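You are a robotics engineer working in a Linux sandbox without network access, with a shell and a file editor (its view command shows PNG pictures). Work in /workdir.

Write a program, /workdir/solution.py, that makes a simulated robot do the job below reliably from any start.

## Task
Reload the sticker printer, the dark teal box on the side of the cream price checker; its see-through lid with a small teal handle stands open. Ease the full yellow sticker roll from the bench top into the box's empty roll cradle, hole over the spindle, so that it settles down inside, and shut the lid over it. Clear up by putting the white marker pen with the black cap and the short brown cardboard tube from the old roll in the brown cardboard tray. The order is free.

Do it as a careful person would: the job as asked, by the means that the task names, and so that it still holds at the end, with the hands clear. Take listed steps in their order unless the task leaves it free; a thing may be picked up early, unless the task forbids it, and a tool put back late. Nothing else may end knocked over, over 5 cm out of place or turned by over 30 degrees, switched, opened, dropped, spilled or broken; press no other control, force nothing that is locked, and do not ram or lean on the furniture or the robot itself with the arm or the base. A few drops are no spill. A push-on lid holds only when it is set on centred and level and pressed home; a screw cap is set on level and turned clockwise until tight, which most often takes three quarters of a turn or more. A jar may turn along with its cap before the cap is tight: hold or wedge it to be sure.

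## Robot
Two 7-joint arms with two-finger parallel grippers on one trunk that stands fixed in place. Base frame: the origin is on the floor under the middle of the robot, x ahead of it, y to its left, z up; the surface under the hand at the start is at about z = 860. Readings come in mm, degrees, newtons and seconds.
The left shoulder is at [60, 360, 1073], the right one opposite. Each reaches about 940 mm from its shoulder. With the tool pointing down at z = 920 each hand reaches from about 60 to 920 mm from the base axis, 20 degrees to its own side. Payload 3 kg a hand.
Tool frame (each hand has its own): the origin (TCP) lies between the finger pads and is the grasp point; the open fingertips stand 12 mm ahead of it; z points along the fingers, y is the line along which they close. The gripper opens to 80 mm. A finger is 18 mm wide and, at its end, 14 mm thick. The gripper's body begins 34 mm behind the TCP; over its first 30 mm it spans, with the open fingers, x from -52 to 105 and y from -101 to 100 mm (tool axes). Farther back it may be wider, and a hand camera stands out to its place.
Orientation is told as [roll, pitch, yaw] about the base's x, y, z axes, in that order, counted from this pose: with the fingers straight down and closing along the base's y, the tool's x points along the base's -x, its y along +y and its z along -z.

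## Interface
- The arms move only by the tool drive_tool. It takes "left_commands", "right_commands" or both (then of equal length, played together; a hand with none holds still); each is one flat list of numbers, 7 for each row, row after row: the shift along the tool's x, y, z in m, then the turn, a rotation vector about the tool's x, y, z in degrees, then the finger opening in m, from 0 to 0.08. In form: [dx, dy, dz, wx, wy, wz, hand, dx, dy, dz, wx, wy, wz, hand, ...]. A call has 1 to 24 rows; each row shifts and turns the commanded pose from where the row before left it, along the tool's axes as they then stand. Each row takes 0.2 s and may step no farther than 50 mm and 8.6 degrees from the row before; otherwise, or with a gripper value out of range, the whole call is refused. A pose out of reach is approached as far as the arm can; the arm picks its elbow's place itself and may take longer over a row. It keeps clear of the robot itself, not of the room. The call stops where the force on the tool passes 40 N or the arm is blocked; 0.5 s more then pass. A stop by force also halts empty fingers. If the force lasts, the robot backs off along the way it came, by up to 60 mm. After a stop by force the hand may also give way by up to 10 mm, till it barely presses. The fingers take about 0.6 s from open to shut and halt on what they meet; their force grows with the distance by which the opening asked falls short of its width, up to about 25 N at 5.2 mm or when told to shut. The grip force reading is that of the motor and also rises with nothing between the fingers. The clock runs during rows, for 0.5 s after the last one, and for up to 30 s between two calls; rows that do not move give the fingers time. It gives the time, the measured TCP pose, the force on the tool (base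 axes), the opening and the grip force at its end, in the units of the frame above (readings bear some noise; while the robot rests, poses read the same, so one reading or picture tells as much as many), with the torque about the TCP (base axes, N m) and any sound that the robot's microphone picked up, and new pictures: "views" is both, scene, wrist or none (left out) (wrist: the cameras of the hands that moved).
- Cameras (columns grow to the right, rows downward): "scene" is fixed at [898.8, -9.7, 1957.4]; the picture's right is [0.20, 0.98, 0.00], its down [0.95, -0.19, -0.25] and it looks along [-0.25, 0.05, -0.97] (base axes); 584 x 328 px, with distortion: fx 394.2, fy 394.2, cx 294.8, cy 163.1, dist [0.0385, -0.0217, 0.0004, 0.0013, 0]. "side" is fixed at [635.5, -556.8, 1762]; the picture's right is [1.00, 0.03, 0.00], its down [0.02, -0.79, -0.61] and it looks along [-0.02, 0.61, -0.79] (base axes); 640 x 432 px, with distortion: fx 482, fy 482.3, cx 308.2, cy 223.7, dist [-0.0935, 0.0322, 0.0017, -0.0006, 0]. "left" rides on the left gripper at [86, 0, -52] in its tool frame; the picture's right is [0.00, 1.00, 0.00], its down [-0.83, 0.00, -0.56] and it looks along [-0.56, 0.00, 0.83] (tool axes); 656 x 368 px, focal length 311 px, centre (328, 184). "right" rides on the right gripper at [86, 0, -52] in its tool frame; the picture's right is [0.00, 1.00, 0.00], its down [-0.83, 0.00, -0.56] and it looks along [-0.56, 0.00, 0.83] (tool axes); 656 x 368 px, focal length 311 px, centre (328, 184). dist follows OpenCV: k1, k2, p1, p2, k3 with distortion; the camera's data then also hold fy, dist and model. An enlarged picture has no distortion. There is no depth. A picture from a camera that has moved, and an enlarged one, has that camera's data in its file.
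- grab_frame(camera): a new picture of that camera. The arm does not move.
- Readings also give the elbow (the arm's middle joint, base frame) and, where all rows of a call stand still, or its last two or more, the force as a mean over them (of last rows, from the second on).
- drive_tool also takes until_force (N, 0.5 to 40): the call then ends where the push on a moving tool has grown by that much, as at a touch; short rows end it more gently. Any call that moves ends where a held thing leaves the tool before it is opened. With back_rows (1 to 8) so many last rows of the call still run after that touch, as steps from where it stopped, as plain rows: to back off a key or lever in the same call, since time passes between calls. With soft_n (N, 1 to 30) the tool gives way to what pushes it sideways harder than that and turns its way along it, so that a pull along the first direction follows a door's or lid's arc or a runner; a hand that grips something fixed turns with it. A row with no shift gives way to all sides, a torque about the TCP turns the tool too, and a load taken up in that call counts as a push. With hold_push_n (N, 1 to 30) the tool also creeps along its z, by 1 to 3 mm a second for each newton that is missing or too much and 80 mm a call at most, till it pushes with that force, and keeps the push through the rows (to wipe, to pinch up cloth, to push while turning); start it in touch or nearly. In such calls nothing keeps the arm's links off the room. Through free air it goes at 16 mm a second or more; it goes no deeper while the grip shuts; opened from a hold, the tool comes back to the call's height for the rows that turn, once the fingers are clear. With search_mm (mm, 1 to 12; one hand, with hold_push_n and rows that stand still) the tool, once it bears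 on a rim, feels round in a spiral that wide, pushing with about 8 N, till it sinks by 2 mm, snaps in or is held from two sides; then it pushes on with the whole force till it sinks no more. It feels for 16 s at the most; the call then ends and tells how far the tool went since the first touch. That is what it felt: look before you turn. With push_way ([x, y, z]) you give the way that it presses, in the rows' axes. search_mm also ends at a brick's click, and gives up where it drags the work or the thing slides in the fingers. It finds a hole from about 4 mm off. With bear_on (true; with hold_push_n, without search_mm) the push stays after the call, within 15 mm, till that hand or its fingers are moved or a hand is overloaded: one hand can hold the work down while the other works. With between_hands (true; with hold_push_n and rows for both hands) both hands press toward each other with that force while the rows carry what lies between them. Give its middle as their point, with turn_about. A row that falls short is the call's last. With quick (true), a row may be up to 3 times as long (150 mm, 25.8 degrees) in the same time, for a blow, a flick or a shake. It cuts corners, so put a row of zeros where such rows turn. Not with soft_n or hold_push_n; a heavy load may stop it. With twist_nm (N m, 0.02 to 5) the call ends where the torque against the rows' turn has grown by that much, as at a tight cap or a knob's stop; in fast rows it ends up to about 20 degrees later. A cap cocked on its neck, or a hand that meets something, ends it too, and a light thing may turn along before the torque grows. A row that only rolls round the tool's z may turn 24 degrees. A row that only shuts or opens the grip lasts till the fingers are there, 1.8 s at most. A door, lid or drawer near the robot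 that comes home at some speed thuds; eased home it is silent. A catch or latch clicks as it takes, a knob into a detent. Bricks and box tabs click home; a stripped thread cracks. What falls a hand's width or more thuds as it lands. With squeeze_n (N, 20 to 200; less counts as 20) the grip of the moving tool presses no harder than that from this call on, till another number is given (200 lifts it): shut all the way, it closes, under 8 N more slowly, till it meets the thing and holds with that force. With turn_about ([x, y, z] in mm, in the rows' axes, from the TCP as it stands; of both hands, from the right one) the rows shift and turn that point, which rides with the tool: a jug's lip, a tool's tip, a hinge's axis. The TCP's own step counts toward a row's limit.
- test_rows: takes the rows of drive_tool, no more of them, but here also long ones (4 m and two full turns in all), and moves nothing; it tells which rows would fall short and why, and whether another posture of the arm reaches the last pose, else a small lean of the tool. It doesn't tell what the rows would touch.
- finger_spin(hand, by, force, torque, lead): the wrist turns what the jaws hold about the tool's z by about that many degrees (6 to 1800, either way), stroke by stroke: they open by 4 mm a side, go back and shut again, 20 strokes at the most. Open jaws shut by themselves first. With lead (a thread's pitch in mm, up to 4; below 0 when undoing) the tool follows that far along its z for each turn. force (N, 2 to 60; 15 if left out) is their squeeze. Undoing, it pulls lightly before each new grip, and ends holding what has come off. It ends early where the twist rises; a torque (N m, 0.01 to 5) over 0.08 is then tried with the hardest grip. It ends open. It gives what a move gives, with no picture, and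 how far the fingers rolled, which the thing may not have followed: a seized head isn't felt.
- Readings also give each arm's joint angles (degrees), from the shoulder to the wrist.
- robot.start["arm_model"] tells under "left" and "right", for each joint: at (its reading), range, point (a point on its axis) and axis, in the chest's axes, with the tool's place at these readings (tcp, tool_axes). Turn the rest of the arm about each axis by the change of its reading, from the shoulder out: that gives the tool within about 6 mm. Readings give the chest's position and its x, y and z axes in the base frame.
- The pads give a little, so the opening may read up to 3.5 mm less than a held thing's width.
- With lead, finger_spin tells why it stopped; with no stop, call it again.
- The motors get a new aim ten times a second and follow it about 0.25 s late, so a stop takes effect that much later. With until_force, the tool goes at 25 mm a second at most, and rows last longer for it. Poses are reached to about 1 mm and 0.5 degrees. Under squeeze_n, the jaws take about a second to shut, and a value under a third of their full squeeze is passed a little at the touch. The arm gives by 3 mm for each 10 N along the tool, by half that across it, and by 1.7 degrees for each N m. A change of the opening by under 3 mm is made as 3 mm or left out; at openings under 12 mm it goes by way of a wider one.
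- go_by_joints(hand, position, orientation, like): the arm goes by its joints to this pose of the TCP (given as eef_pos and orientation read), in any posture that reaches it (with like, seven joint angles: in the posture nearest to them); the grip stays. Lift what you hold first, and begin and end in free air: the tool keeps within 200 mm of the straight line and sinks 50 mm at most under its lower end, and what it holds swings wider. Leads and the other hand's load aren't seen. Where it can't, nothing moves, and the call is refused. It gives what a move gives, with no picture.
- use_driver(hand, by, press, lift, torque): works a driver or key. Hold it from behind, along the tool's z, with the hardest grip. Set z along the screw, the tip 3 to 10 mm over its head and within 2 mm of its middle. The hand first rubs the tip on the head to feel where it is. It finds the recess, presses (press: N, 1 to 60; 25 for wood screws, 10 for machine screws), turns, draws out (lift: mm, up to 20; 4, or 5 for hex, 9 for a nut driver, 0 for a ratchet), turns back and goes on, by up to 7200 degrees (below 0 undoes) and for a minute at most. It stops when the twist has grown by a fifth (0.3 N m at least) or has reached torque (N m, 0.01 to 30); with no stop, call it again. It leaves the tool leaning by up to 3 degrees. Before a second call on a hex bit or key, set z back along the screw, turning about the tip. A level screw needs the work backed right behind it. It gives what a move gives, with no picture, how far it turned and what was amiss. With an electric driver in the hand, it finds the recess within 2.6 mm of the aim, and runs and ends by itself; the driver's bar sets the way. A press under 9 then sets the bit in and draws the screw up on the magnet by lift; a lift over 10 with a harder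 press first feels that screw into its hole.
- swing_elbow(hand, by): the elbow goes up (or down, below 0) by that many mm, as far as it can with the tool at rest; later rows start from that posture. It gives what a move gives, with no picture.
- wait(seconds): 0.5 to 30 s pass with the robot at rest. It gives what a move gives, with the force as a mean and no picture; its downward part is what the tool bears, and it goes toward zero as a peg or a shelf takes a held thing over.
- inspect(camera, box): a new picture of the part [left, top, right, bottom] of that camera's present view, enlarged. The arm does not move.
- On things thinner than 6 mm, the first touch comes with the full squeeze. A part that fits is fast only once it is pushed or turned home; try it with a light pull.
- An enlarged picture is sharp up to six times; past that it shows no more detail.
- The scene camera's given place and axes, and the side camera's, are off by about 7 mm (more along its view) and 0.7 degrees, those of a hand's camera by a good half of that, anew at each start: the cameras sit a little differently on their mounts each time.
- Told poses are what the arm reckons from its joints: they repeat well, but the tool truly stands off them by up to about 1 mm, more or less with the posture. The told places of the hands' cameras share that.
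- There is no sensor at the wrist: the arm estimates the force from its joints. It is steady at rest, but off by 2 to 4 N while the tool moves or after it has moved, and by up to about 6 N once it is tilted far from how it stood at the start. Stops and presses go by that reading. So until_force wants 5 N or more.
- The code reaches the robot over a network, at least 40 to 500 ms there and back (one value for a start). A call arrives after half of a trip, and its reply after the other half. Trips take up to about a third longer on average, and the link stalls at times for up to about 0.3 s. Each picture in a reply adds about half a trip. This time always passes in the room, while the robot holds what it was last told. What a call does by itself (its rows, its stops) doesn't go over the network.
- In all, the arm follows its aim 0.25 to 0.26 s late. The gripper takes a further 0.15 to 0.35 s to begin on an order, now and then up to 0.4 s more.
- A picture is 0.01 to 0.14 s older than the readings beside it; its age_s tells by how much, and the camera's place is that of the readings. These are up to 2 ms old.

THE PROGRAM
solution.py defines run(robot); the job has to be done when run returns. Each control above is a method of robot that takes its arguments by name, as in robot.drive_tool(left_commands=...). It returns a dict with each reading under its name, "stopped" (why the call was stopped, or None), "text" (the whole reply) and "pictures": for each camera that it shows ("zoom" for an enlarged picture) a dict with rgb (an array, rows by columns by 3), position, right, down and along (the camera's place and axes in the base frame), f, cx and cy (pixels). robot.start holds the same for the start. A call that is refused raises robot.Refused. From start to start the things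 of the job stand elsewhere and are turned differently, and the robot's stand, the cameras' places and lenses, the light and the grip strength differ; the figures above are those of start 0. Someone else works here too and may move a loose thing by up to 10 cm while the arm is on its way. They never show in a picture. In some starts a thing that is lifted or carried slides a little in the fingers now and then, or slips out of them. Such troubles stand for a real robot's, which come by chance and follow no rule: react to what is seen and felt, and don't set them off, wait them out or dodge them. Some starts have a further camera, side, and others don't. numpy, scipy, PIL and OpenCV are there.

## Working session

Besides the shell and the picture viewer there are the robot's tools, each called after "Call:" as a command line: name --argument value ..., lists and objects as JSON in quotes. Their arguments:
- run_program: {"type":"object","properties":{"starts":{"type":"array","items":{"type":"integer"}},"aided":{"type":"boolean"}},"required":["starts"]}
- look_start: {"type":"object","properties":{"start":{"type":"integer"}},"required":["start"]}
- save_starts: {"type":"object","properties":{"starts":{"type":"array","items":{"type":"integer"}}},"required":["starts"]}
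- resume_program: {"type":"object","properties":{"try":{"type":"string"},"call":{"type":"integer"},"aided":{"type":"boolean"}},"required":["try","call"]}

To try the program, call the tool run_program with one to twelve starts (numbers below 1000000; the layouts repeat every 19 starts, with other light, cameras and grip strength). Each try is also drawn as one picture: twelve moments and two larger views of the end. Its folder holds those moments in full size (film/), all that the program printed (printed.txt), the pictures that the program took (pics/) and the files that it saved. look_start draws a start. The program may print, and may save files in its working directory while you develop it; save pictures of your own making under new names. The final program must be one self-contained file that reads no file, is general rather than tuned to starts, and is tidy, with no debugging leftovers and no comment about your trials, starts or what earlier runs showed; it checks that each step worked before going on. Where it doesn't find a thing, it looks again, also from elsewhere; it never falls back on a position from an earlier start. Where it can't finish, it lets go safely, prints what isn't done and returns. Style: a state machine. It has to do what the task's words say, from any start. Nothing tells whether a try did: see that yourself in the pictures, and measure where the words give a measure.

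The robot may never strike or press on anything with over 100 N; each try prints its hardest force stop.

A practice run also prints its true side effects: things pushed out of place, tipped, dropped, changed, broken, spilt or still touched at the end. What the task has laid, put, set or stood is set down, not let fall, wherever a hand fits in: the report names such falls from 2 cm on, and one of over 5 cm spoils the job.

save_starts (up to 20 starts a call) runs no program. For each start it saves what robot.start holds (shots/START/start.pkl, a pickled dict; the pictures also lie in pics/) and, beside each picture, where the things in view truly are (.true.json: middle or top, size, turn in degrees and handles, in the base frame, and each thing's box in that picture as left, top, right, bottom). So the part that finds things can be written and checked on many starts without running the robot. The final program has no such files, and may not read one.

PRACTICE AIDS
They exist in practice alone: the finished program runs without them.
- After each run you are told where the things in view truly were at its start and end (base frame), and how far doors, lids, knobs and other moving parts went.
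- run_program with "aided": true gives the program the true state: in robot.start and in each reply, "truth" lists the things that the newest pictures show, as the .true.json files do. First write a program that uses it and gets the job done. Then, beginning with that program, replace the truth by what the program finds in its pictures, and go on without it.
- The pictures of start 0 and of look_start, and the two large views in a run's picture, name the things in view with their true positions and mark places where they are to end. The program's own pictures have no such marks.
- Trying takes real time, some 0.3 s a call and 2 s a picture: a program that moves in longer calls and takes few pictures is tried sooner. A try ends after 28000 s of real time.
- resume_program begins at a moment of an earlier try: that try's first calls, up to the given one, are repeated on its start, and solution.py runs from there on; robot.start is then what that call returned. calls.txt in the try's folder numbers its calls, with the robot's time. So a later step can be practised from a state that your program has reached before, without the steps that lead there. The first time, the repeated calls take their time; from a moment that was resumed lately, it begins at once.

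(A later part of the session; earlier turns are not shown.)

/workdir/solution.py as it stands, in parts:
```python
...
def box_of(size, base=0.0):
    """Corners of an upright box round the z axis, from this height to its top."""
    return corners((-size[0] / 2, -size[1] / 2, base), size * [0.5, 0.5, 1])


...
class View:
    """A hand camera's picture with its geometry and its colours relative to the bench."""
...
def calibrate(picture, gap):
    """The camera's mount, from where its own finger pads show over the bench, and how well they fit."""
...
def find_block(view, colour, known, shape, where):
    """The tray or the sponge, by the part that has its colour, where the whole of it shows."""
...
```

Call:
run_program --starts '[209,212,213,214,215,216,217,218,300,301,302,303]'

```text
start 209: the program ran to its end; ended at 165 s after 95 calls; force stops 0; side effects: none; picture: runs/028_start209/film.png
truly, at the start (base frame, mm): sticker roll middle [741.0, 93.0, 882.0], turned 124.0 degrees; sticker roll bay top [667.0, -224.0, 905.0], turned 180.0 degrees; sticker roll lid middle [667.0, -288.0, 1013.0], turned to 105.0 degrees (shut 0.0, open 105.0); marker pen middle [874.0, 314.0, 869.0], turned -33.0 degrees; cardboard delivery tray middle [900.0, 150.0, 887.0], turned 180.0 degrees; empty roll core middle [677.0, 281.0, 882.0], turned -95.0 degrees; print button middle [737.0, -217.0, 1011.0], slid to -0.0 (shut 0.0, open 3.0); power button middle [793.0, -217.0, 1011.0], slid to -0.0 (shut 0.0, open 3.0); green tea price tag middle [650.0, -542.0, 1105.0], turned 180.0 degrees; battery pack middle [604.0, -220.0, 897.0], turned 180.0 degrees; bottle cap middle [619.0, -609.0, 1272.0], turned -172.0 degrees; green tea bottle middle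 [555.0, -612.0, 1203.0], turned 165.0 degrees; green tea bottle middle [491.0, -606.0, 1203.0], turned -166.0 degrees; green tea bottle middle [619.0, -609.0, 1203.0], turned -172.0 degrees; sponge middle [610.0, 10.0, 876.0]; bottle cap middle [683.0, -606.0, 1272.0], turned 148.0 degrees
truly, at the end (base frame, mm): sticker roll middle [668.0, -224.0, 927.0], turned 65.0 degrees; sticker roll bay top [667.0, -224.0, 905.0], turned 180.0 degrees; sticker roll lid middle [667.0, -217.0, 959.0], turned to -0.0 degrees (shut 0.0, open 105.0); marker pen middle [888.0, 173.0, 873.0], turned 1.0 degrees; cardboard delivery tray middle [900.0, 150.0, 887.0], turned 180.0 degrees; empty roll core middle [875.0, 125.0, 886.0], turned -112.0 degrees; print button middle [737.0, -217.0, 1011.0], slid to -0.0 (shut 0.0, open 3.0); power button middle [793.0, -217.0, 1011.0], slid to -0.0 (shut 0.0, open 3.0); battery pack middle [604.0, -220.0, 897.0], turned 180.0 degrees; green tea price tag middle [650.0, -542.0, 1105.0], turned 180.0 degrees; sponge middle [610.0, 10.0, 876.0]; green tea bottle middle [491.0, -606.0, 1203.0], turned -166.0 degrees; green tea bottle middle [555.0, -612.0, 1203.0], turned 165.0 degrees; green tea bottle middle [619.0, -609.0, 1203.0], turned -172.0 degrees; bottle cap middle [619.0, -609.0, 1272.0], turned -172.0 degrees
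truly, parts that move: sticker roll lid turns from 0 (shut) to 105 (open) degrees: 105 at the start, -0 to 105 on the way, -0 at the end; print button slides from 0 (shut) to 3 (open) mm: -0 at the start, -0 to -0 on the way, -0 at the end; power button slides from 0 (shut) to 3 (open) mm: -0 at the start, -0 to -0 on the way, -0 at the end; kitchen scale tare button slides from 0 (shut) to 2 (open) mm: -0 at the start, -0 to -0 on the way, -0 at the end; spares drawer slides from 0 (shut) to 330 (open) mm: 0 at the start, 0 to 0 on the way, 0 at the end; stationery drawer slides from 0 (shut) to 330 (open) mm: 0 at the start, 0 to 0 on the way, 0 at the end
The job is done.

start 212: the program ran to its end; ended at 177 s after 99 calls; force stops 0; side effects: none; picture: runs/028_start212/film.png
truly, at the start (base frame, mm): sticker roll middle [738.0, 55.0, 882.0], turned 140.0 degrees; sticker roll bay top [668.0, -224.0, 905.0], turned -180.0 degrees; sticker roll lid middle [667.0, -288.0, 1013.0], turned to 105.0 degrees (shut 0.0, open 105.0); marker pen middle [954.0, 286.0, 869.0], turned -21.0 degrees; cardboard delivery tray middle [900.0, 150.0, 887.0], turned -180.0 degrees; empty roll core middle [663.0, 270.0, 882.0], turned 42.0 degrees; print button middle [737.0, -217.0, 1011.0], slid to -0.0 (shut 0.0, open 3.0); sponge middle [610.0, 10.0, 876.0]; battery pack middle [605.0, -220.0, 897.0], turned -180.0 degrees; power button middle [793.0, -217.0, 1011.0], slid to -0.0 (shut 0.0, open 3.0); bottle cap middle [491.0, -606.0, 1272.0], turned -166.0 degrees; green tea bottle middle [491.0, -606.0, 1203.0], turned -166.0 degrees; green tea price tag middle [650.0, -542.0, 1105.0], turned -180.0 degrees; bottle cap middle [555.0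, -612.0, 1272.0], turned 165.0 degrees; green tea bottle middle [555.0, -612.0, 1203.0], turned 165.0 degrees; bottle cap middle [619.0, -609.0, 1272.0], turned -172.0 degrees
truly, at the end (base frame, mm): sticker roll middle [667.0, -225.0, 927.0], turned 77.0 degrees; sticker roll bay top [668.0, -224.0, 905.0], turned -180.0 degrees; sticker roll lid middle [667.0, -217.0, 959.0], turned to -0.0 degrees (shut 0.0, open 105.0); marker pen middle [889.0, 170.0, 873.0], turned 0.0 degrees; cardboard delivery tray middle [900.0, 150.0, 887.0], turned -180.0 degrees; empty roll core middle [877.0, 125.0, 886.0], turned 18.0 degrees; print button middle [737.0, -217.0, 1011.0], slid to -0.0 (shut 0.0, open 3.0); power button middle [793.0, -217.0, 1011.0], slid to -0.0 (shut 0.0, open 3.0); battery pack middle [605.0, -220.0, 897.0], turned -180.0 degrees; green tea price tag middle [650.0, -542.0, 1105.0], turned -180.0 degrees; sponge middle [610.0, 10.0, 876.0]; green tea bottle middle [491.0, -606.0, 1203.0], turned -166.0 degrees; bottle cap middle [491.0, -606.0, 1272.0], turned -166.0 degrees; green tea bottle middle [555.0, -612.0, 1203.0], turned 165.0 degrees; bottle cap middle [555.0, -612.0, 1272.0], turned 165.0 degrees; green tea bottle middle [619.0, -609.0, 1203.0], turned -172.0 degrees
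truly, parts that move: sticker roll lid turns from 0 (shut) to 105 (open) degrees: 105 at the start, -0 to 105 on the way, -0 at the end; print button slides from 0 (shut) to 3 (open) mm: -0 at the start, -0 to -0 on the way, -0 at the end; power button slides from 0 (shut) to 3 (open) mm: -0 at the start, -0 to -0 on the way, -0 at the end; kitchen scale tare button slides from 0 (shut) to 2 (open) mm: -0 at the start, -0 to -0 on the way, -0 at the end; spares drawer slides from 0 (shut) to 330 (open) mm: 0 at the start, 0 to 0 on the way, 0 at the end; stationery drawer slides from 0 (shut) to 330 (open) mm: 0 at the start, 0 to 0 on the way, 0 at the end
The job is done.

start 213: the program ran to its end; ended at 162 s after 93 calls; force stops 0; side effects: none; picture: runs/028_start213/film.png
truly, at the start (base frame, mm): sticker roll middle [616.0, 147.0, 882.0], turned 6.0 degrees; sticker roll bay top [667.0, -224.0, 905.0], turned 180.0 degrees; sticker roll lid middle [667.0, -288.0, 1013.0], turned to 105.0 degrees (shut 0.0, open 105.0); marker pen middle [829.0, 302.0, 869.0], turned 9.0 degrees; cardboard delivery tray middle [900.0, 150.0, 887.0], turned 180.0 degrees; empty roll core middle [631.0, 253.0, 882.0], turned 13.0 degrees; print button middle [737.0, -217.0, 1011.0], slid to -0.0 (shut 0.0, open 3.0); green tea price tag middle [650.0, -542.0, 1105.0], turned 180.0 degrees; power button middle [793.0, -217.0, 1011.0], slid to -0.0 (shut 0.0, open 3.0); bottle cap middle [619.0, -609.0, 1272.0], turned -172.0 degrees; bottle cap middle [683.0, -606.0, 1272.0], turned 148.0 degrees; green tea bottle middle [619.0, -609.0, 1203.0], turned -172.0 degrees; green tea bottle middle [555.0, -612.0, 1203.0], turned 165.0 degrees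; green tea bottle middle [683.0, -606.0, 1203.0], turned 148.0 degrees; green tea bottle middle [491.0, -606.0, 1203.0], turned -166.0 degrees; green tea bottle middle [582.0, -609.0, 1425.0], turned -168.0 degrees
truly, at the end (base frame, mm): sticker roll middle [666.0, -226.0, 927.0], turned -67.0 degrees; sticker roll bay top [667.0, -224.0, 905.0], turned 180.0 degrees; sticker roll lid middle [667.0, -217.0, 959.0], turned to -0.0 degrees (shut 0.0, open 105.0); marker pen middle [913.0, 173.0, 873.0], turned -2.0 degrees; cardboard delivery tray middle [900.0, 149.0, 887.0], turned 180.0 degrees; empty roll core middle [876.0, 125.0, 886.0], turned -8.0 degrees; print button middle [737.0, -217.0, 1011.0], slid to -0.0 (shut 0.0, open 3.0); power button middle [793.0, -217.0, 1011.0], slid to -0.0 (shut 0.0, open 3.0); battery pack middle [604.0, -220.0, 897.0], turned 180.0 degrees; green tea price tag middle [650.0, -542.0, 1105.0], turned 180.0 degrees; sponge middle [610.0, 10.0, 876.0]; green tea bottle middle [491.0, -606.0, 1203.0], turned -166.0 degrees; green tea bottle middle [555.0, -612.0, 1203.0], turned 165.0 degrees; green tea bottle middle [619.0, -609.0, 1203.0], turned -172.0 degrees; bottle cap middle [619.0, -609.0, 1272.0], turned -172.0 degrees
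truly, parts that move: sticker roll lid turns from 0 (shut) to 105 (open) degrees: 105 at the start, -0 to 105 on the way, -0 at the end; print button slides from 0 (shut) to 3 (open) mm: -0 at the start, -0 to -0 on the way, -0 at the end; power button slides from 0 (shut) to 3 (open) mm: -0 at the start, -0 to -0 on the way, -0 at the end; kitchen scale tare button slides from 0 (shut) to 2 (open) mm: -0 at the start, -0 to -0 on the way, -0 at the end; spares drawer slides from 0 (shut) to 330 (open) mm: 0 at the start, 0 to 0 on the way, 0 at the end; stationery drawer slides from 0 (shut) to 330 (open) mm: 0 at the start, 0 to 0 on the way, 0 at the end
The job is done.

start 214: the program ran to its end; ended at 178 s after 93 calls; force stops 0; side effects: none; picture: runs/028_start214/film.png
truly, at the start (base frame, mm): sticker roll middle [641.0, 112.0, 882.0], turned -29.0 degrees; sticker roll bay top [667.0, -224.0, 905.0], turned 180.0 degrees; sticker roll lid middle [667.0, -288.0, 1013.0], turned to 105.0 degrees (shut 0.0, open 105.0); marker pen middle [890.0, 328.0, 869.0], turned 177.0 degrees; cardboard delivery tray middle [900.0, 150.0, 887.0], turned 180.0 degrees; empty roll core middle [728.0, 27.0, 882.0], turned -111.0 degrees; bottle cap middle [491.0, -606.0, 1272.0], turned -166.0 degrees; green tea bottle middle [491.0, -606.0, 1203.0], turned -166.0 degrees; bottle cap middle [555.0, -612.0, 1272.0], turned 165.0 degrees; green tea bottle middle [555.0, -612.0, 1203.0], turned 165.0 degrees; green tea price tag middle [260.0, -543.0, 1331.0], turned 180.0 degrees; green tea price tag middle [650.0, -542.0, 1105.0], turned 180.0 degrees; bottle cap middle [619.0, -609.0, 1272.0], turned -172.0 degrees; green tea bottle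 middle [521.0, -608.0, 1425.0], turned -171.0 degrees; bottle cap middle [330.0, -607.0, 1272.0], turned -164.0 degrees; green tea bottle middle [619.0, -609.0, 1203.0], turned -172.0 degrees
truly, at the end (base frame, mm): sticker roll middle [668.0, -225.0, 927.0], turned -102.0 degrees; sticker roll bay top [667.0, -224.0, 905.0], turned 180.0 degrees; sticker roll lid middle [667.0, -217.0, 959.0], turned to 0.0 degrees (shut 0.0, open 105.0); marker pen middle [891.0, 175.0, 873.0], turned 179.0 degrees; cardboard delivery tray middle [900.0, 150.0, 887.0], turned 180.0 degrees; empty roll core middle [878.0, 127.0, 886.0], turned -105.0 degrees; print button middle [737.0, -217.0, 1011.0], slid to -0.0 (shut 0.0, open 3.0); power button middle [793.0, -217.0, 1011.0], slid to -0.0 (shut 0.0, open 3.0); battery pack middle [604.0, -220.0, 897.0], turned 180.0 degrees; green tea price tag middle [650.0, -542.0, 1105.0], turned 180.0 degrees; sponge middle [610.0, 10.0, 876.0]; green tea bottle middle [491.0, -606.0, 1203.0], turned -166.0 degrees; bottle cap middle [491.0, -606.0, 1272.0], turned -166.0 degrees; green tea bottle middle [555.0, -612.0, 1203.0], turned 165.0 degrees; bottle cap middle [555.0, -612.0, 1272.0], turned 165.0 degrees; green tea bottle middle [619.0, -609.0, 1203.0], turned -172.0 degrees
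truly, parts that move: sticker roll lid turns from 0 (shut) to 105 (open) degrees: 105 at the start, 0 to 105 on the way, 0 at the end; print button slides from 0 (shut) to 3 (open) mm: -0 at the start, -0 to -0 on the way, -0 at the end; power button slides from 0 (shut) to 3 (open) mm: -0 at the start, -0 to -0 on the way, -0 at the end; kitchen scale tare button slides from 0 (shut) to 2 (open) mm: -0 at the start, -0 to -0 on the way, -0 at the end; spares drawer slides from 0 (shut) to 330 (open) mm: 0 at the start, 0 to 0 on the way, 0 at the end; stationery drawer slides from 0 (shut) to 330 (open) mm: 0 at the start, 0 to 0 on the way, 0 at the end
The job is done.

start 215: the program ran to its end; ended at 183 s after 101 calls; force stops 0; side effects: none; picture: runs/028_start215/film.png
truly, at the start (base frame, mm): sticker roll middle [639.0, 179.0, 882.0], turned -10.0 degrees; sticker roll bay top [667.0, -224.0, 905.0], turned 180.0 degrees; sticker roll lid middle [667.0, -288.0, 1013.0], turned to 105.0 degrees (shut 0.0, open 105.0); marker pen middle [735.0, 228.0, 869.0], turned 110.0 degrees; cardboard delivery tray middle [900.0, 150.0, 887.0], turned 180.0 degrees; empty roll core middle [753.0, 41.0, 882.0], turned -136.0 degrees; print button middle [737.0, -217.0, 1011.0], slid to -0.0 (shut 0.0, open 3.0); green tea price tag middle [650.0, -542.0, 1105.0], turned 180.0 degrees; bottle cap middle [491.0, -606.0, 1272.0], turned -166.0 degrees; green tea bottle middle [491.0, -606.0, 1203.0], turned -166.0 degrees; bottle cap middle [555.0, -612.0, 1272.0], turned 165.0 degrees; green tea bottle middle [555.0, -612.0, 1203.0], turned 165.0 degrees; battery pack middle [604.0, -220.0, 897.0], turned 180.0 degrees; bottle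 cap middle [619.0, -609.0, 1272.0], turned -172.0 degrees; green tea bottle middle [619.0, -609.0, 1203.0], turned -172.0 degrees; power button middle [793.0, -217.0, 1011.0], slid to -0.0 (shut 0.0, open 3.0)
truly, at the end (base frame, mm): sticker roll middle [667.0, -224.0, 927.0], turned -83.0 degrees; sticker roll bay top [667.0, -224.0, 905.0], turned 180.0 degrees; sticker roll lid middle [667.0, -217.0, 959.0], turned to -0.0 degrees (shut 0.0, open 105.0); marker pen middle [887.0, 174.0, 873.0], turned -1.0 degrees; cardboard delivery tray middle [900.0, 150.0, 887.0], turned 180.0 degrees; empty roll core middle [873.0, 126.0, 886.0], turned -143.0 degrees; print button middle [737.0, -217.0, 1011.0], slid to -0.0 (shut 0.0, open 3.0); power button middle [793.0, -217.0, 1011.0], slid to -0.0 (shut 0.0, open 3.0); battery pack middle [604.0, -220.0, 897.0], turned 180.0 degrees; green tea price tag middle [650.0, -542.0, 1105.0], turned 180.0 degrees; sponge middle [610.0, 10.0, 876.0]; green tea bottle middle [491.0, -606.0, 1203.0], turned -166.0 degrees; bottle cap middle [491.0, -606.0, 1272.0], turned -166.0 degrees; green tea bottle middle [555.0, -612.0, 1203.0], turned 165.0 degrees; bottle cap middle [555.0, -612.0, 1272.0], turned 165.0 degrees; green tea bottle middle [619.0, -609.0, 1203.0], turned -172.0 degrees
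truly, parts that move: sticker roll lid turns from 0 (shut) to 105 (open) degrees: 105 at the start, -0 to 105 on the way, -0 at the end; print button slides from 0 (shut) to 3 (open) mm: -0 at the start, -0 to -0 on the way, -0 at the end; power button slides from 0 (shut) to 3 (open) mm: -0 at the start, -0 to -0 on the way, -0 at the end; kitchen scale tare button slides from 0 (shut) to 2 (open) mm: -0 at the start, -0 to -0 on the way, -0 at the end; spares drawer slides from 0 (shut) to 330 (open) mm: 0 at the start, 0 to 0 on the way, 0 at the end; stationery drawer slides from 0 (shut) to 330 (open) mm: 0 at the start, 0 to 0 on the way, 0 at the end
approach: the pen is no longer where it was
The job is done.

start 216: the program ran to its end; ended at 168 s after 100 calls; force stops 0; side effects: none; picture: runs/028_start216/film.png
truly, at the start (base frame, mm): sticker roll middle [586.0, 146.0, 882.0], turned 10.0 degrees; sticker roll bay top [667.0, -224.0, 905.0], turned 180.0 degrees; sticker roll lid middle [667.0, -288.0, 1013.0], turned to 105.0 degrees (shut 0.0, open 105.0); marker pen middle [755.0, 277.0, 869.0], turned -6.0 degrees; cardboard delivery tray middle [900.0, 150.0, 887.0], turned 180.0 degrees; empty roll core middle [518.0, 217.0, 882.0], turned -150.0 degrees; print button middle [737.0, -217.0, 1011.0], slid to -0.0 (shut 0.0, open 3.0); power button middle [793.0, -217.0, 1011.0], slid to -0.0 (shut 0.0, open 3.0); green tea price tag middle [650.0, -542.0, 1105.0], turned 180.0 degrees; bottle cap middle [555.0, -612.0, 1272.0], turned 165.0 degrees; bottle cap middle [619.0, -609.0, 1272.0], turned -172.0 degrees; bottle cap middle [491.0, -606.0, 1272.0], turned -166.0 degrees; sponge middle [610.0, 10.0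, 876.0]; green tea bottle middle [555.0, -612.0, 1203.0], turned 165.0 degrees; green tea bottle middle [619.0, -609.0, 1203.0], turned -172.0 degrees; green tea bottle middle [491.0, -606.0, 1203.0], turned -166.0 degrees
truly, at the end (base frame, mm): sticker roll middle [667.0, -224.0, 927.0], turned -63.0 degrees; sticker roll bay top [667.0, -224.0, 905.0], turned 180.0 degrees; sticker roll lid middle [667.0, -217.0, 959.0], turned to -0.0 degrees (shut 0.0, open 105.0); marker pen middle [885.0, 172.0, 873.0], turned 0.0 degrees; cardboard delivery tray middle [900.0, 150.0, 887.0], turned 180.0 degrees; empty roll core middle [878.0, 124.0, 886.0], turned -165.0 degrees; print button middle [737.0, -217.0, 1011.0], slid to -0.0 (shut 0.0, open 3.0); power button middle [793.0, -217.0, 1011.0], slid to -0.0 (shut 0.0, open 3.0); battery pack middle [604.0, -220.0, 897.0], turned 180.0 degrees; green tea price tag middle [650.0, -542.0, 1105.0], turned 180.0 degrees; sponge middle [610.0, 10.0, 876.0]; green tea bottle middle [491.0, -606.0, 1203.0], turned -166.0 degrees; bottle cap middle [491.0, -606.0, 1272.0], turned -166.0 degrees; green tea bottle middle [555.0, -612.0, 1203.0], turned 165.0 degrees; bottle cap middle [555.0, -612.0, 1272.0], turned 165.0 degrees; green tea bottle middle [619.0, -609.0, 1203.0], turned -172.0 degrees
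truly, parts that move: sticker roll lid turns from 0 (shut) to 105 (open) degrees: 105 at the start, -0 to 105 on the way, -0 at the end; print button slides from 0 (shut) to 3 (open) mm: -0 at the start, -0 to -0 on the way, -0 at the end; power button slides from 0 (shut) to 3 (open) mm: -0 at the start, -0 to -0 on the way, -0 at the end; kitchen scale tare button slides from 0 (shut) to 2 (open) mm: -0 at the start, -0 to -0 on the way, -0 at the end; spares drawer slides from 0 (shut) to 330 (open) mm: 0 at the start, 0 to 0 on the way, 0 at the end; stationery drawer slides from 0 (shut) to 330 (open) mm: 0 at the start, 0 to 0 on the way, 0 at the end
approach: the roll is no longer where it was
The job is done.

start 217: the program ran to its end; ended at 233 s after 132 calls; force stops 0; side effects: marker pen was let fall 2 cm into its place; picture: runs/028_start217/film.png
truly, at the start (base frame, mm): sticker roll middle [725.0, 86.0, 882.0], turned -43.0 degrees; sticker roll bay top [668.0, -224.0, 905.0], turned -180.0 degrees; sticker roll lid middle [667.0, -288.0, 1013.0], turned to 105.0 degrees (shut 0.0, open 105.0); marker pen middle [780.0, 241.0, 869.0], turned -97.0 degrees; cardboard delivery tray middle [946.0, 168.0, 887.0], turned -172.0 degrees; empty roll core middle [590.0, 120.0, 882.0], turned 89.0 degrees; green tea price tag middle [260.0, -543.0, 1331.0], turned -180.0 degrees; bottle cap middle [491.0, -606.0, 1272.0], turned -166.0 degrees; sponge middle [610.0, 10.0, 876.0]; green tea bottle middle [491.0, -606.0, 1203.0], turned -166.0 degrees; bottle cap middle [330.0, -607.0, 1272.0], turned -164.0 degrees; bottle cap middle [555.0, -612.0, 1272.0], turned 165.0 degrees; green tea price tag middle [280.0,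 -542.0, 1105.0], turned -180.0 degrees; green tea bottle middle [330.0, -607.0, 1203.0], turned -164.0 degrees; green tea bottle middle [555.0, -612.0, 1203.0], turned 165.0 degrees; green tea bottle middle [521.0, -608.0, 1425.0], turned -171.0 degrees
truly, at the end (base frame, mm): sticker roll middle [665.0, -225.0, 927.0], turned -108.0 degrees; sticker roll bay top [668.0, -224.0, 905.0], turned -180.0 degrees; sticker roll lid middle [667.0, -217.0, 959.0], turned to -0.0 degrees (shut 0.0, open 105.0); marker pen middle [995.0, 207.0, 872.0], turned -180.0 degrees; cardboard delivery tray middle [1015.0, 192.0, 887.0], turned -171.0 degrees; empty roll core middle [947.0, 169.0, 886.0], turned 105.0 degrees; print button middle [737.0, -217.0, 1011.0], slid to -0.0 (shut 0.0, open 3.0); power button middle [793.0, -217.0, 1011.0], slid to -0.0 (shut 0.0, open 3.0); battery pack middle [605.0, -220.0, 897.0], turned -180.0 degrees; green tea price tag middle [650.0, -542.0, 1105.0], turned -180.0 degrees; sponge middle [610.0, 10.0, 876.0]; green tea bottle middle [491.0, -606.0, 1203.0], turned -166.0 degrees; bottle cap middle [491.0, -606.0, 1272.0], turned -166.0 degrees; green tea bottle middle [555.0, -612.0, 1203.0], turned 165.0 degrees; bottle cap middle [555.0, -612.0, 1272.0], turned 165.0 degrees; green tea bottle middle [619.0, -609.0, 1203.0], turned -172.0 degrees
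truly, parts that move: sticker roll lid turns from 0 (shut) to 105 (open) degrees: 105 at the start, 0 to 105 on the way, -0 at the end; print button slides from 0 (shut) to 3 (open) mm: -0 at the start, -0 to -0 on the way, -0 at the end; power button slides from 0 (shut) to 3 (open) mm: -0 at the start, -0 to -0 on the way, -0 at the end; kitchen scale tare button slides from 0 (shut) to 2 (open) mm: -0 at the start, -0 to -0 on the way, -0 at the end; spares drawer slides from 0 (shut) to 330 (open) mm: 0 at the start, 0 to 0 on the way, 0 at the end; stationery drawer slides from 0 (shut) to 330 (open) mm: 0 at the start, 0 to 0 on the way, 0 at the end
set_down: the pen slipped out of the fingers
The job is done.

start 218: the program ran to its end; ended at 212 s after 123 calls; force stops 0; side effects: none; picture: runs/028_start218/film.png
truly, at the start (base frame, mm): sticker roll middle [719.0, -9.0, 882.0], turned -88.0 degrees; sticker roll bay top [667.0, -324.0, 905.0], turned 180.0 degrees; sticker roll lid middle [667.0, -388.0, 1013.0], turned to 105.0 degrees (shut 0.0, open 105.0); marker pen middle [786.0, 171.0, 869.0], turned 7.0 degrees; cardboard delivery tray middle [900.0, 50.0, 887.0], turned 180.0 degrees; empty roll core middle [747.0, 221.0, 882.0], turned 10.0 degrees; print button middle [737.0, -317.0, 1011.0], slid to -0.0 (shut 0.0, open 3.0); battery pack middle [604.0, -320.0, 897.0], turned 180.0 degrees; power button middle [793.0, -317.0, 1011.0], slid to -0.0 (shut 0.0, open 3.0); green tea price tag middle [650.0, -642.0, 1105.0], turned 180.0 degrees; green tea bottle middle [491.0, -706.0, 1203.0], turned -166.0 degrees; bottle cap middle [491.0, -706.0, 1272.0], turned -166.0 degrees; green tea bottle middle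 [555.0, -712.0, 1203.0], turned 165.0 degrees; bottle cap middle [555.0, -712.0, 1272.0], turned 165.0 degrees; sponge middle [610.0, -90.0, 876.0]; green tea bottle middle [619.0, -709.0, 1203.0], turned -172.0 degrees
truly, at the end (base frame, mm): sticker roll middle [668.0, -324.0, 927.0], turned -151.0 degrees; sticker roll bay top [667.0, -324.0, 905.0], turned 180.0 degrees; sticker roll lid middle [667.0, -317.0, 959.0], turned to 0.0 degrees (shut 0.0, open 105.0); marker pen middle [900.0, 72.0, 873.0], turned -1.0 degrees; cardboard delivery tray middle [900.0, 50.0, 887.0], turned 180.0 degrees; empty roll core middle [839.0, 27.0, 886.0], turned -12.0 degrees; print button middle [737.0, -317.0, 1011.0], slid to -0.0 (shut 0.0, open 3.0); power button middle [793.0, -317.0, 1011.0], slid to -0.0 (shut 0.0, open 3.0); battery pack middle [604.0, -320.0, 897.0], turned 180.0 degrees; sponge middle [610.0, -90.0, 876.0]
truly, parts that move: sticker roll lid turns from 0 (shut) to 105 (open) degrees: 105 at the start, 0 to 105 on the way, 0 at the end; print button slides from 0 (shut) to 3 (open) mm: -0 at the start, -0 to -0 on the way, -0 at the end; power button slides from 0 (shut) to 3 (open) mm: -0 at the start, -0 to -0 on the way, -0 at the end; spares drawer slides from 0 (shut) to 330 (open) mm: 0 at the start, 0 to 0 on the way, 0 at the end; kitchen scale tare button slides from 0 (shut) to 2 (open) mm: -0 at the start, -0 to -0 on the way, -0 at the end; stationery drawer slides from 0 (shut) to 330 (open) mm: 0 at the start, 0 to 0 on the way, 0 at the end
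set_down: the pen slipped out of the fingers
approach: the pen is no longer where it was
The job is done.

start 300: the program ran to its end; ended at 201 s after 101 calls; force stops 0; side effects: none; picture: runs/028_start300/film.png
truly, at the start (base frame, mm): sticker roll middle [741.0, 141.0, 882.0], turned -158.0 degrees; sticker roll bay top [667.0, -224.0, 905.0], turned 180.0 degrees; sticker roll lid middle [667.0, -288.0, 1013.0], turned to 105.0 degrees (shut 0.0, open 105.0); marker pen middle [815.0, 294.0, 869.0], turned -48.0 degrees; cardboard delivery tray middle [900.0, 150.0, 887.0], turned 180.0 degrees; empty roll core middle [549.0, 220.0, 882.0], turned -165.0 degrees; print button middle [737.0, -217.0, 1011.0], slid to -0.0 (shut 0.0, open 3.0); power button middle [793.0, -217.0, 1011.0], slid to -0.0 (shut 0.0, open 3.0); green tea price tag middle [650.0, -542.0, 1105.0], turned 180.0 degrees; battery pack middle [604.0, -220.0, 897.0], turned 180.0 degrees; sponge middle [610.0, 10.0, 876.0]
truly, at the end (base frame, mm): sticker roll middle [667.0, -224.0, 927.0], turned 137.0 degrees; sticker roll bay top [667.0, -224.0, 905.0], turned 180.0 degrees; sticker roll lid middle [667.0, -217.0, 959.0], turned to -0.0 degrees (shut 0.0, open 105.0); marker pen middle [891.0, 174.0, 874.0], turned 180.0 degrees; cardboard delivery tray middle [900.0, 149.0, 887.0], turned 180.0 degrees; empty roll core middle [877.0, 126.0, 886.0], turned -173.0 degrees; print button middle [737.0, -217.0, 1011.0], slid to -0.0 (shut 0.0, open 3.0); power button middle [793.0, -217.0, 1011.0], slid to -0.0 (shut 0.0, open 3.0); battery pack middle [604.0, -220.0, 897.0], turned 180.0 degrees; green tea price tag middle [650.0, -542.0,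 1105.0], turned 180.0 degrees; sponge middle [610.0, 10.0, 876.0]
truly, parts that move: sticker roll lid turns from 0 (shut) to 105 (open) degrees: 105 at the start, -0 to 105 on the way, -0 at the end; print button slides from 0 (shut) to 3 (open) mm: -0 at the start, -0 to -0 on the way, -0 at the end; power button slides from 0 (shut) to 3 (open) mm: -0 at the start, -0 to -0 on the way, -0 at the end; kitchen scale tare button slides from 0 (shut) to 2 (open) mm: -0 at the start, -0 to -0 on the way, -0 at the end; spares drawer slides from 0 (shut) to 330 (open) mm: 0 at the start, 0 to 0 on the way, 0 at the end; stationery drawer slides from 0 (shut) to 330 (open) mm: 0 at the start, 0 to 0 on the way, 0 at the end
approach: the pen is no longer where it was
The job is done.

start 301: the program ran to its end; ended at 156 s after 93 calls; force stops 0; side effects: none; picture: runs/028_start301/film.png
truly, at the start (base frame, mm): sticker roll middle [575.0, 86.0, 882.0], turned -74.0 degrees; sticker roll bay top [667.0, -274.0, 905.0], turned 180.0 degrees; sticker roll lid middle [667.0, -338.0, 1013.0], turned to 105.0 degrees (shut 0.0, open 105.0); marker pen middle [863.0, 211.0, 869.0], turned -12.0 degrees; cardboard delivery tray middle [900.0, 100.0, 887.0], turned 180.0 degrees; empty roll core middle [551.0, 171.0, 882.0], turned 117.0 degrees; print button middle [737.0, -267.0, 1011.0], slid to -0.0 (shut 0.0, open 3.0); green tea price tag middle [650.0, -592.0, 1105.0], turned 180.0 degrees; bottle cap middle [491.0, -656.0, 1272.0], turned -166.0 degrees; bottle cap middle [555.0, -662.0, 1272.0], turned 165.0 degrees; bottle cap middle [619.0, -659.0, 1272.0], turned -172.0 degrees; green tea bottle middle [491.0, -656.0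, 1203.0], turned -166.0 degrees; green tea bottle middle [555.0, -662.0, 1203.0], turned 165.0 degrees; green tea bottle middle [619.0, -659.0, 1203.0], turned -172.0 degrees; bottle cap middle [683.0, -656.0, 1272.0], turned 148.0 degrees; green tea bottle middle [521.0, -658.0, 1425.0], turned -171.0 degrees
truly, at the end (base frame, mm): sticker roll middle [667.0, -275.0, 927.0], turned -147.0 degrees; sticker roll bay top [667.0, -274.0, 905.0], turned 180.0 degrees; sticker roll lid middle [667.0, -267.0, 959.0], turned to 0.0 degrees (shut 0.0, open 105.0); marker pen middle [884.0, 121.0, 873.0], turned 0.0 degrees; cardboard delivery tray middle [900.0, 100.0, 887.0], turned 180.0 degrees; empty roll core middle [876.0, 74.0, 886.0], turned 104.0 degrees; print button middle [737.0, -267.0, 1011.0], slid to -0.0 (shut 0.0, open 3.0); power button middle [793.0, -267.0, 1011.0], slid to -0.0 (shut 0.0, open 3.0); battery pack middle [604.0, -270.0, 897.0], turned 180.0 degrees; sponge middle [610.0, -40.0, 876.0]; green tea price tag middle [650.0, -592.0, 1105.0], turned 180.0 degrees
truly, parts that move: sticker roll lid turns from 0 (shut) to 105 (open) degrees: 105 at the start, 0 to 105 on the way, 0 at the end; print button slides from 0 (shut) to 3 (open) mm: -0 at the start, -0 to -0 on the way, -0 at the end; power button slides from 0 (shut) to 3 (open) mm: -0 at the start, -0 to -0 on the way, -0 at the end; spares drawer slides from 0 (shut) to 330 (open) mm: 0 at the start, 0 to 0 on the way, 0 at the end; kitchen scale tare button slides from 0 (shut) to 2 (open) mm: -0 at the start, -0 to -0 on the way, -0 at the end; stationery drawer slides from 0 (shut) to 330 (open) mm: 0 at the start, 0 to 0 on the way, 0 at the end
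The job is done.

start 302: the program ran to its end; ended at 164 s after 90 calls; force stops 0; side effects: none; picture: runs/028_start302/film.png
truly, at the start (base frame, mm): sticker roll middle [621.0, 138.0, 882.0], turned -43.0 degrees; sticker roll bay top [668.0, -224.0, 905.0], turned -180.0 degrees; sticker roll lid middle [667.0, -288.0, 1013.0], turned to 105.0 degrees (shut 0.0, open 105.0); marker pen middle [853.0, 296.0, 869.0], turned -136.0 degrees; cardboard delivery tray middle [900.0, 150.0, 887.0], turned -180.0 degrees; empty roll core middle [738.0, 225.0, 882.0], turned 38.0 degrees; print button middle [737.0, -217.0, 1011.0], slid to -0.0 (shut 0.0, open 3.0); battery pack middle [605.0, -220.0, 897.0], turned -180.0 degrees; power button middle [793.0, -217.0, 1011.0], slid to -0.0 (shut 0.0, open 3.0); sponge middle [610.0, 10.0, 876.0]; green tea price tag middle [650.0, -542.0, 1105.0], turned -180.0 degrees; bottle cap middle [491.0, -606.0, 1272.0], turned -166.0 degrees; green tea bottle middle [491.0, -606.0, 1203.0], turned -166.0 degrees
truly, at the end (base frame, mm): sticker roll middle [667.0, -222.0, 927.0], turned -108.0 degrees; sticker roll bay top [668.0, -224.0, 905.0], turned -180.0 degrees; sticker roll lid middle [667.0, -217.0, 959.0], turned to -0.0 degrees (shut 0.0, open 105.0); marker pen middle [891.0, 174.0, 873.0], turned 180.0 degrees; cardboard delivery tray middle [900.0, 150.0, 887.0], turned -180.0 degrees; empty roll core middle [876.0, 125.0, 886.0], turned 17.0 degrees; print button middle [737.0, -217.0, 1011.0], slid to -0.0 (shut 0.0, open 3.0); power button middle [793.0, -217.0, 1011.0], slid to -0.0 (shut 0.0, open 3.0); battery pack middle [605.0, -220.0, 897.0], turned -180.0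 degrees; green tea price tag middle [650.0, -542.0, 1105.0], turned -180.0 degrees; sponge middle [610.0, 10.0, 876.0]; green tea bottle middle [491.0, -606.0, 1203.0], turned -166.0 degrees; bottle cap middle [491.0, -606.0, 1272.0], turned -166.0 degrees; green tea bottle middle [555.0, -612.0, 1203.0], turned 165.0 degrees; bottle cap middle [555.0, -612.0, 1272.0], turned 165.0 degrees; green tea bottle middle [619.0, -609.0, 1203.0], turned -172.0 degrees
truly, parts that move: sticker roll lid turns from 0 (shut) to 105 (open) degrees: 105 at the start, -0 to 105 on the way, -0 at the end; print button slides from 0 (shut) to 3 (open) mm: -0 at the start, -0 to -0 on the way, -0 at the end; power button slides from 0 (shut) to 3 (open) mm: -0 at the start, -0 to -0 on the way, -0 at the end; kitchen scale tare button slides from 0 (shut) to 2 (open) mm: -0 at the start, -0 to -0 on the way, -0 at the end; spares drawer slides from 0 (shut) to 330 (open) mm: 0 at the start, 0 to 0 on the way, 0 at the end; stationery drawer slides from 0 (shut) to 330 (open) mm: 0 at the start, 0 to 0 on the way, 0 at the end
The job is done.

start 303: the program ran to its end; ended at 197 s after 93 calls; force stops 0; side effects: none; picture: runs/028_start303/film.png
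truly, at the start (base frame, mm): sticker roll middle [686.0, 178.0, 882.0], turned -127.0 degrees; sticker roll bay top [668.0, -224.0, 905.0], turned -180.0 degrees; sticker roll lid middle [667.0, -288.0, 1013.0], turned to 105.0 degrees (shut 0.0, open 105.0); marker pen middle [944.0, 317.0, 869.0], turned -6.0 degrees; cardboard delivery tray middle [900.0, 150.0, 887.0], turned -180.0 degrees; empty roll core middle [844.0, 323.0, 882.0], turned 19.0 degrees; print button middle [737.0, -217.0, 1011.0], slid to -0.0 (shut 0.0, open 3.0); power button middle [793.0, -217.0, 1011.0], slid to -0.0 (shut 0.0, open 3.0); battery pack middle [605.0, -220.0, 897.0], turned -180.0 degrees; green tea price tag middle [650.0, -542.0, 1105.0], turned -180.0 degrees; bottle cap middle [619.0, -609.0, 1272.0], turned -172.0 degrees; bottle cap middle [555.0, -612.0, 1272.0], turned 165.0 degrees; bottle cap middle [491.0, -606.0, 1272.0], turned -166.0 degrees; green tea bottle middle [619.0, -609.0, 1203.0], turned -172.0 degrees; green tea bottle middle [555.0, -612.0, 1203.0], turned 165.0 degrees; green tea bottle middle [491.0, -606.0, 1203.0], turned -166.0 degrees
truly, at the end (base frame, mm): sticker roll middle [666.0, -224.0, 927.0], turned 162.0 degrees; sticker roll bay top [668.0, -224.0, 905.0], turned -180.0 degrees; sticker roll lid middle [667.0, -217.0, 959.0], turned to -0.0 degrees (shut 0.0, open 105.0); marker pen middle [888.0, 172.0, 873.0], turned -1.0 degrees; cardboard delivery tray middle [900.0, 150.0, 887.0], turned 180.0 degrees; empty roll core middle [877.0, 128.0, 886.0], turned 15.0 degrees; print button middle [737.0, -217.0, 1011.0], slid to -0.0 (shut 0.0, open 3.0); power button middle [793.0, -217.0, 1011.0], slid to -0.0 (shut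 0.0, open 3.0); battery pack middle [605.0, -220.0, 897.0], turned -180.0 degrees; green tea price tag middle [650.0, -542.0, 1105.0], turned -180.0 degrees; sponge middle [610.0, 10.0, 876.0]; green tea bottle middle [491.0, -606.0, 1203.0], turned -166.0 degrees; bottle cap middle [491.0, -606.0, 1272.0], turned -166.0 degrees; green tea bottle middle [555.0, -612.0, 1203.0], turned 165.0 degrees; bottle cap middle [555.0, -612.0, 1272.0], turned 165.0 degrees; green tea bottle middle [619.0, -609.0, 1203.0], turned -172.0 degrees
truly, parts that move: sticker roll lid turns from 0 (shut) to 105 (open) degrees: 105 at the start, -0 to 105 on the way, -0 at the end; print button slides from 0 (shut) to 3 (open) mm: -0 at the start, -0 to -0 on the way, -0 at the end; power button slides from 0 (shut) to 3 (open) mm: -0 at the start, -0 to -0 on the way, -0 at the end; kitchen scale tare button slides from 0 (shut) to 2 (open) mm: -0 at the start, -0 to -0 on the way, -0 at the end; spares drawer slides from 0 (shut) to 330 (open) mm: 0 at the start, 0 to 0 on the way, 0 at the end; stationery drawer slides from 0 (shut) to 330 (open) mm: 0 at the start, 0 to 0 on the way, 0 at the end
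The job is done.
```

View /workdir/runs/028_start217/film.png

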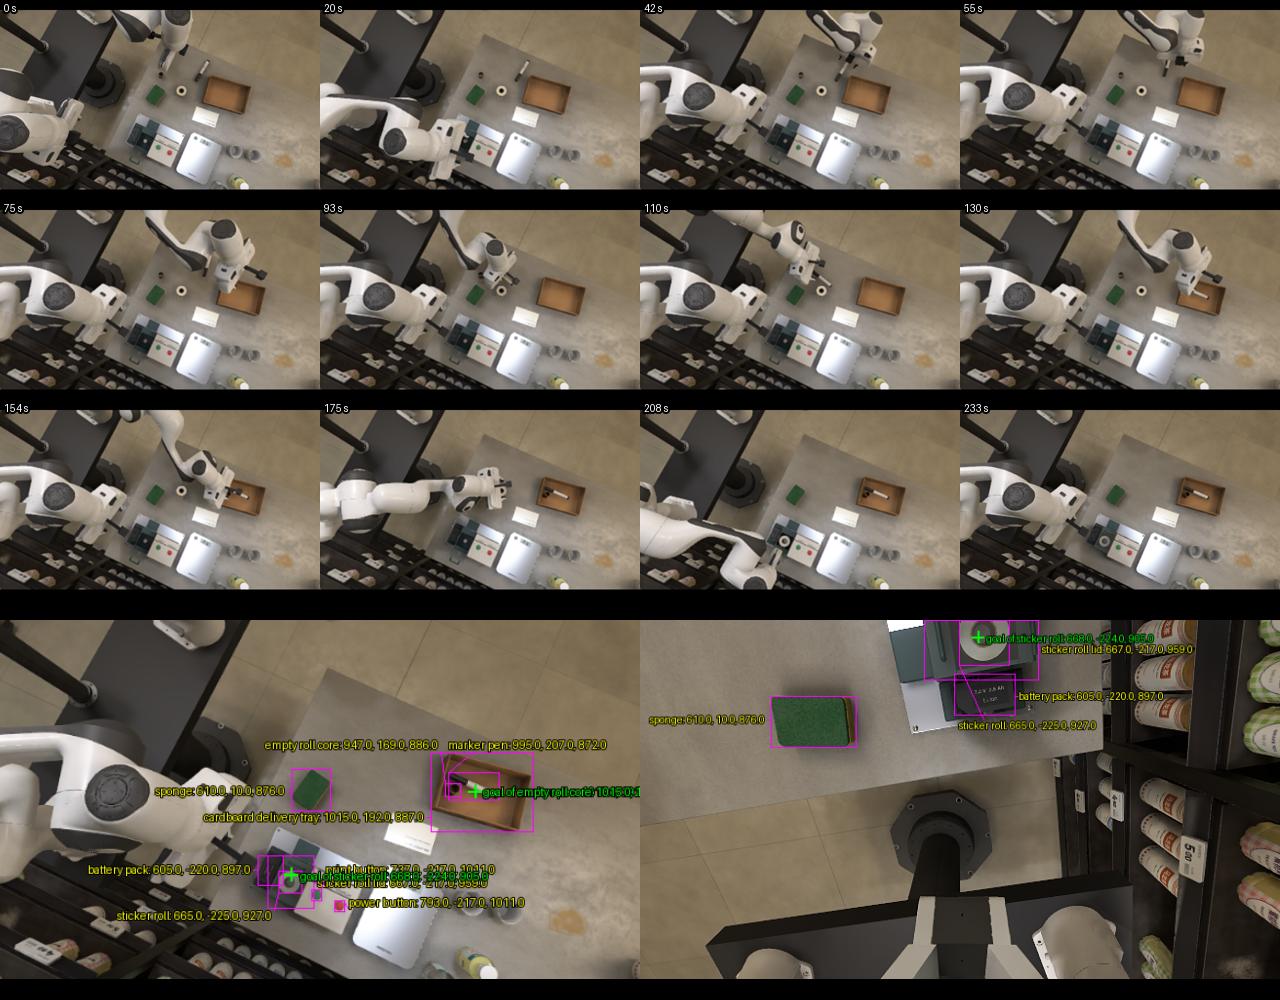

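```bash
cd /workdir/dev; cp ../solution.py good_028.py
cat > t45.py <<'EOF'
import sys, json, glob, numpy as np
from PIL import Image
sys.path.insert(0,'/workdir')
import solution as S
def load(p):
    d=json.load(open(p+'.json')); d['rgb']=np.array(Image.open(p+'.png').convert('RGB')); return d
run=sys.argv[1]
pics=[p[:-5] for p in sorted(glob.glob(run+'/pics/*_left.json'))][1:]
mount,_=S.calibrate(load(pics[0]),79.9)
ims=[]
for p in pics:
    d=load(p); v=S.View(d,mount,79.9)
    t=S.find_block(v,v.brown,v.clear,S.box_of(S.TRAY),lambda q:True)
    print(p.split('/')[-1],np.round(d['position']),t and (t.foot[:2].round(),round(t.yaw)))
    ims.append(Image.fromarray(d['rgb']).resize((328,184)))
im=Image.new('RGB',(328*4,184*((len(ims)+3)//4)))
for i,x in enumerate(ims): im.paste(x,((i%4)*328,(i//4)*184))
im.save('v.png')
EOF
python3 t45.py /workdir/runs/028_start217
```

```text
014_left [ 743.   90. 1152.] None
017_left [ 910.  149. 1251.] (array([946., 168.]), 9)
019_left [ 698.  175. 1251.] None
022_left [ 782.  237. 1110.] None
026_left [798. 381. 931.] None
039_left [ 699.  176. 1151.] None
041_left [ 797.  281. 1126.] None
044_left [ 910.  150. 1252.] None
046_left [ 952.  180. 1251.] (array([1016.,  192.]), 9)
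050_left [784. 348. 992.] None
061_left [766. 138. 993.] None
068_left [ 707.  153. 1127.] None
074_left [ 679.  174. 1021.] None
086_left [ 985.  205. 1050.] None
092_left [ 974.  199. 1160.] None
094_left [ 644.  102. 1110.] None
098_left [ 613.  112. 1040.] None
108_left [ 972.  170. 1058.] None
114_left [ 974.  200. 1161.] None
```

View /workdir/dev/v.png

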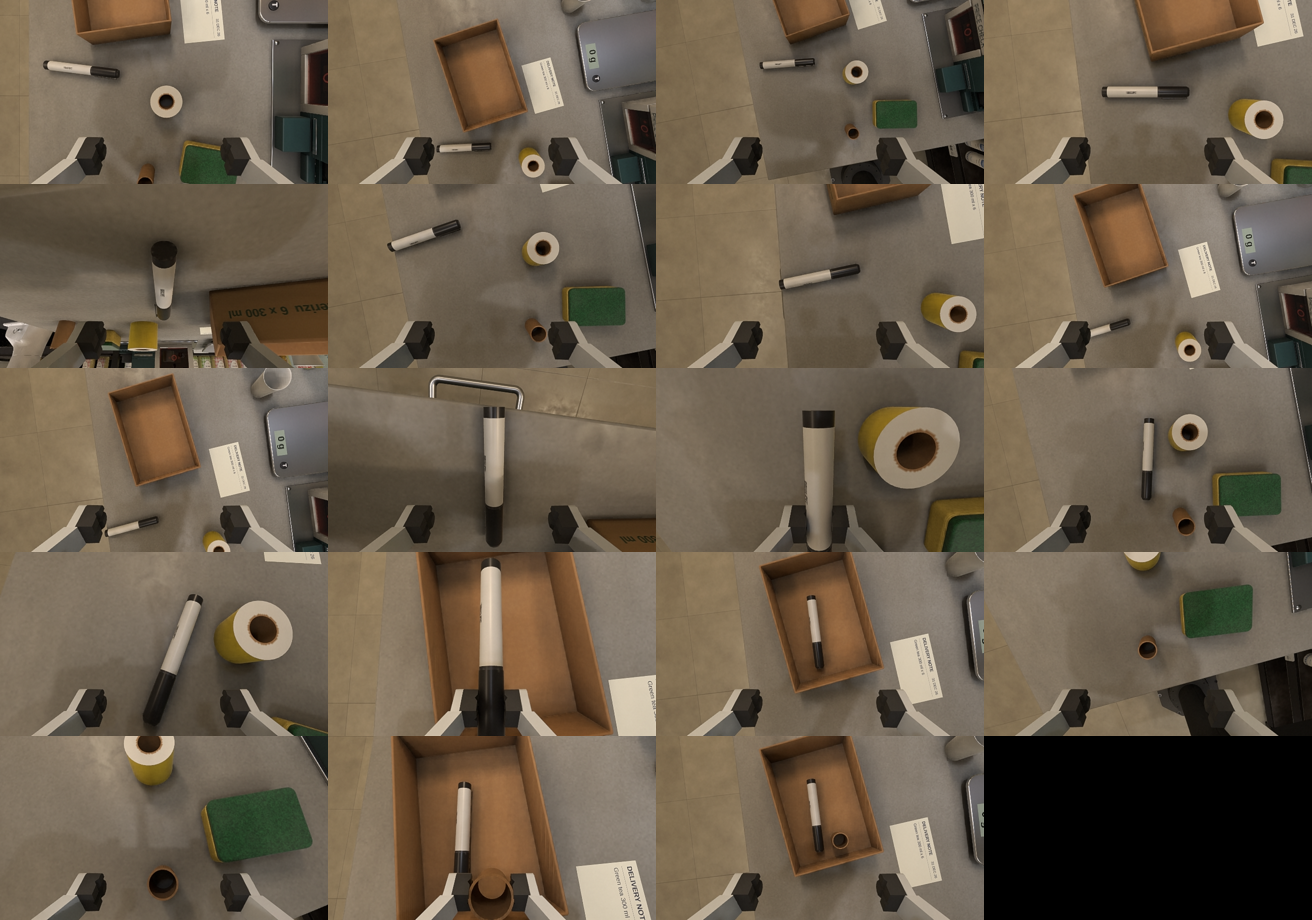

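```bash
cd /workdir; sed -n 20,36p runs/028_start217/calls.txt; cat > solution.py <<'EOF'
def run(robot):
    s = robot.start
    print(s["time_s"], s["left_eef_pos"], s["left_orientation"], s["left_finger_gap"], s["left_contact_force"], s.get("stopped"))
    r = robot.grab_frame(camera="scene")
    print([(t.get("name"), t.get("middle")) for t in r["truth"] if "tray" in str(t.get("name")) or "pen" in str(t.get("name"))])
EOF
```

```text
20 42.5 s grab_frame
21 43.8 s drive_tool
22 44.5 s drive_tool
23 47.0 s drive_tool
24 48.4 s drive_tool
25 49.6 s drive_tool
26 51.5 s drive_tool
27 53.0 s drive_tool
28 54.5 s drive_tool
29 59.8 s drive_tool
30 59.9 s grab_frame
31 62.4 s drive_tool
32 62.5 s grab_frame
33 65.9 s drive_tool
34 66.0 s grab_frame
35 68.4 s drive_tool
36 68.5 s grab_frame
```

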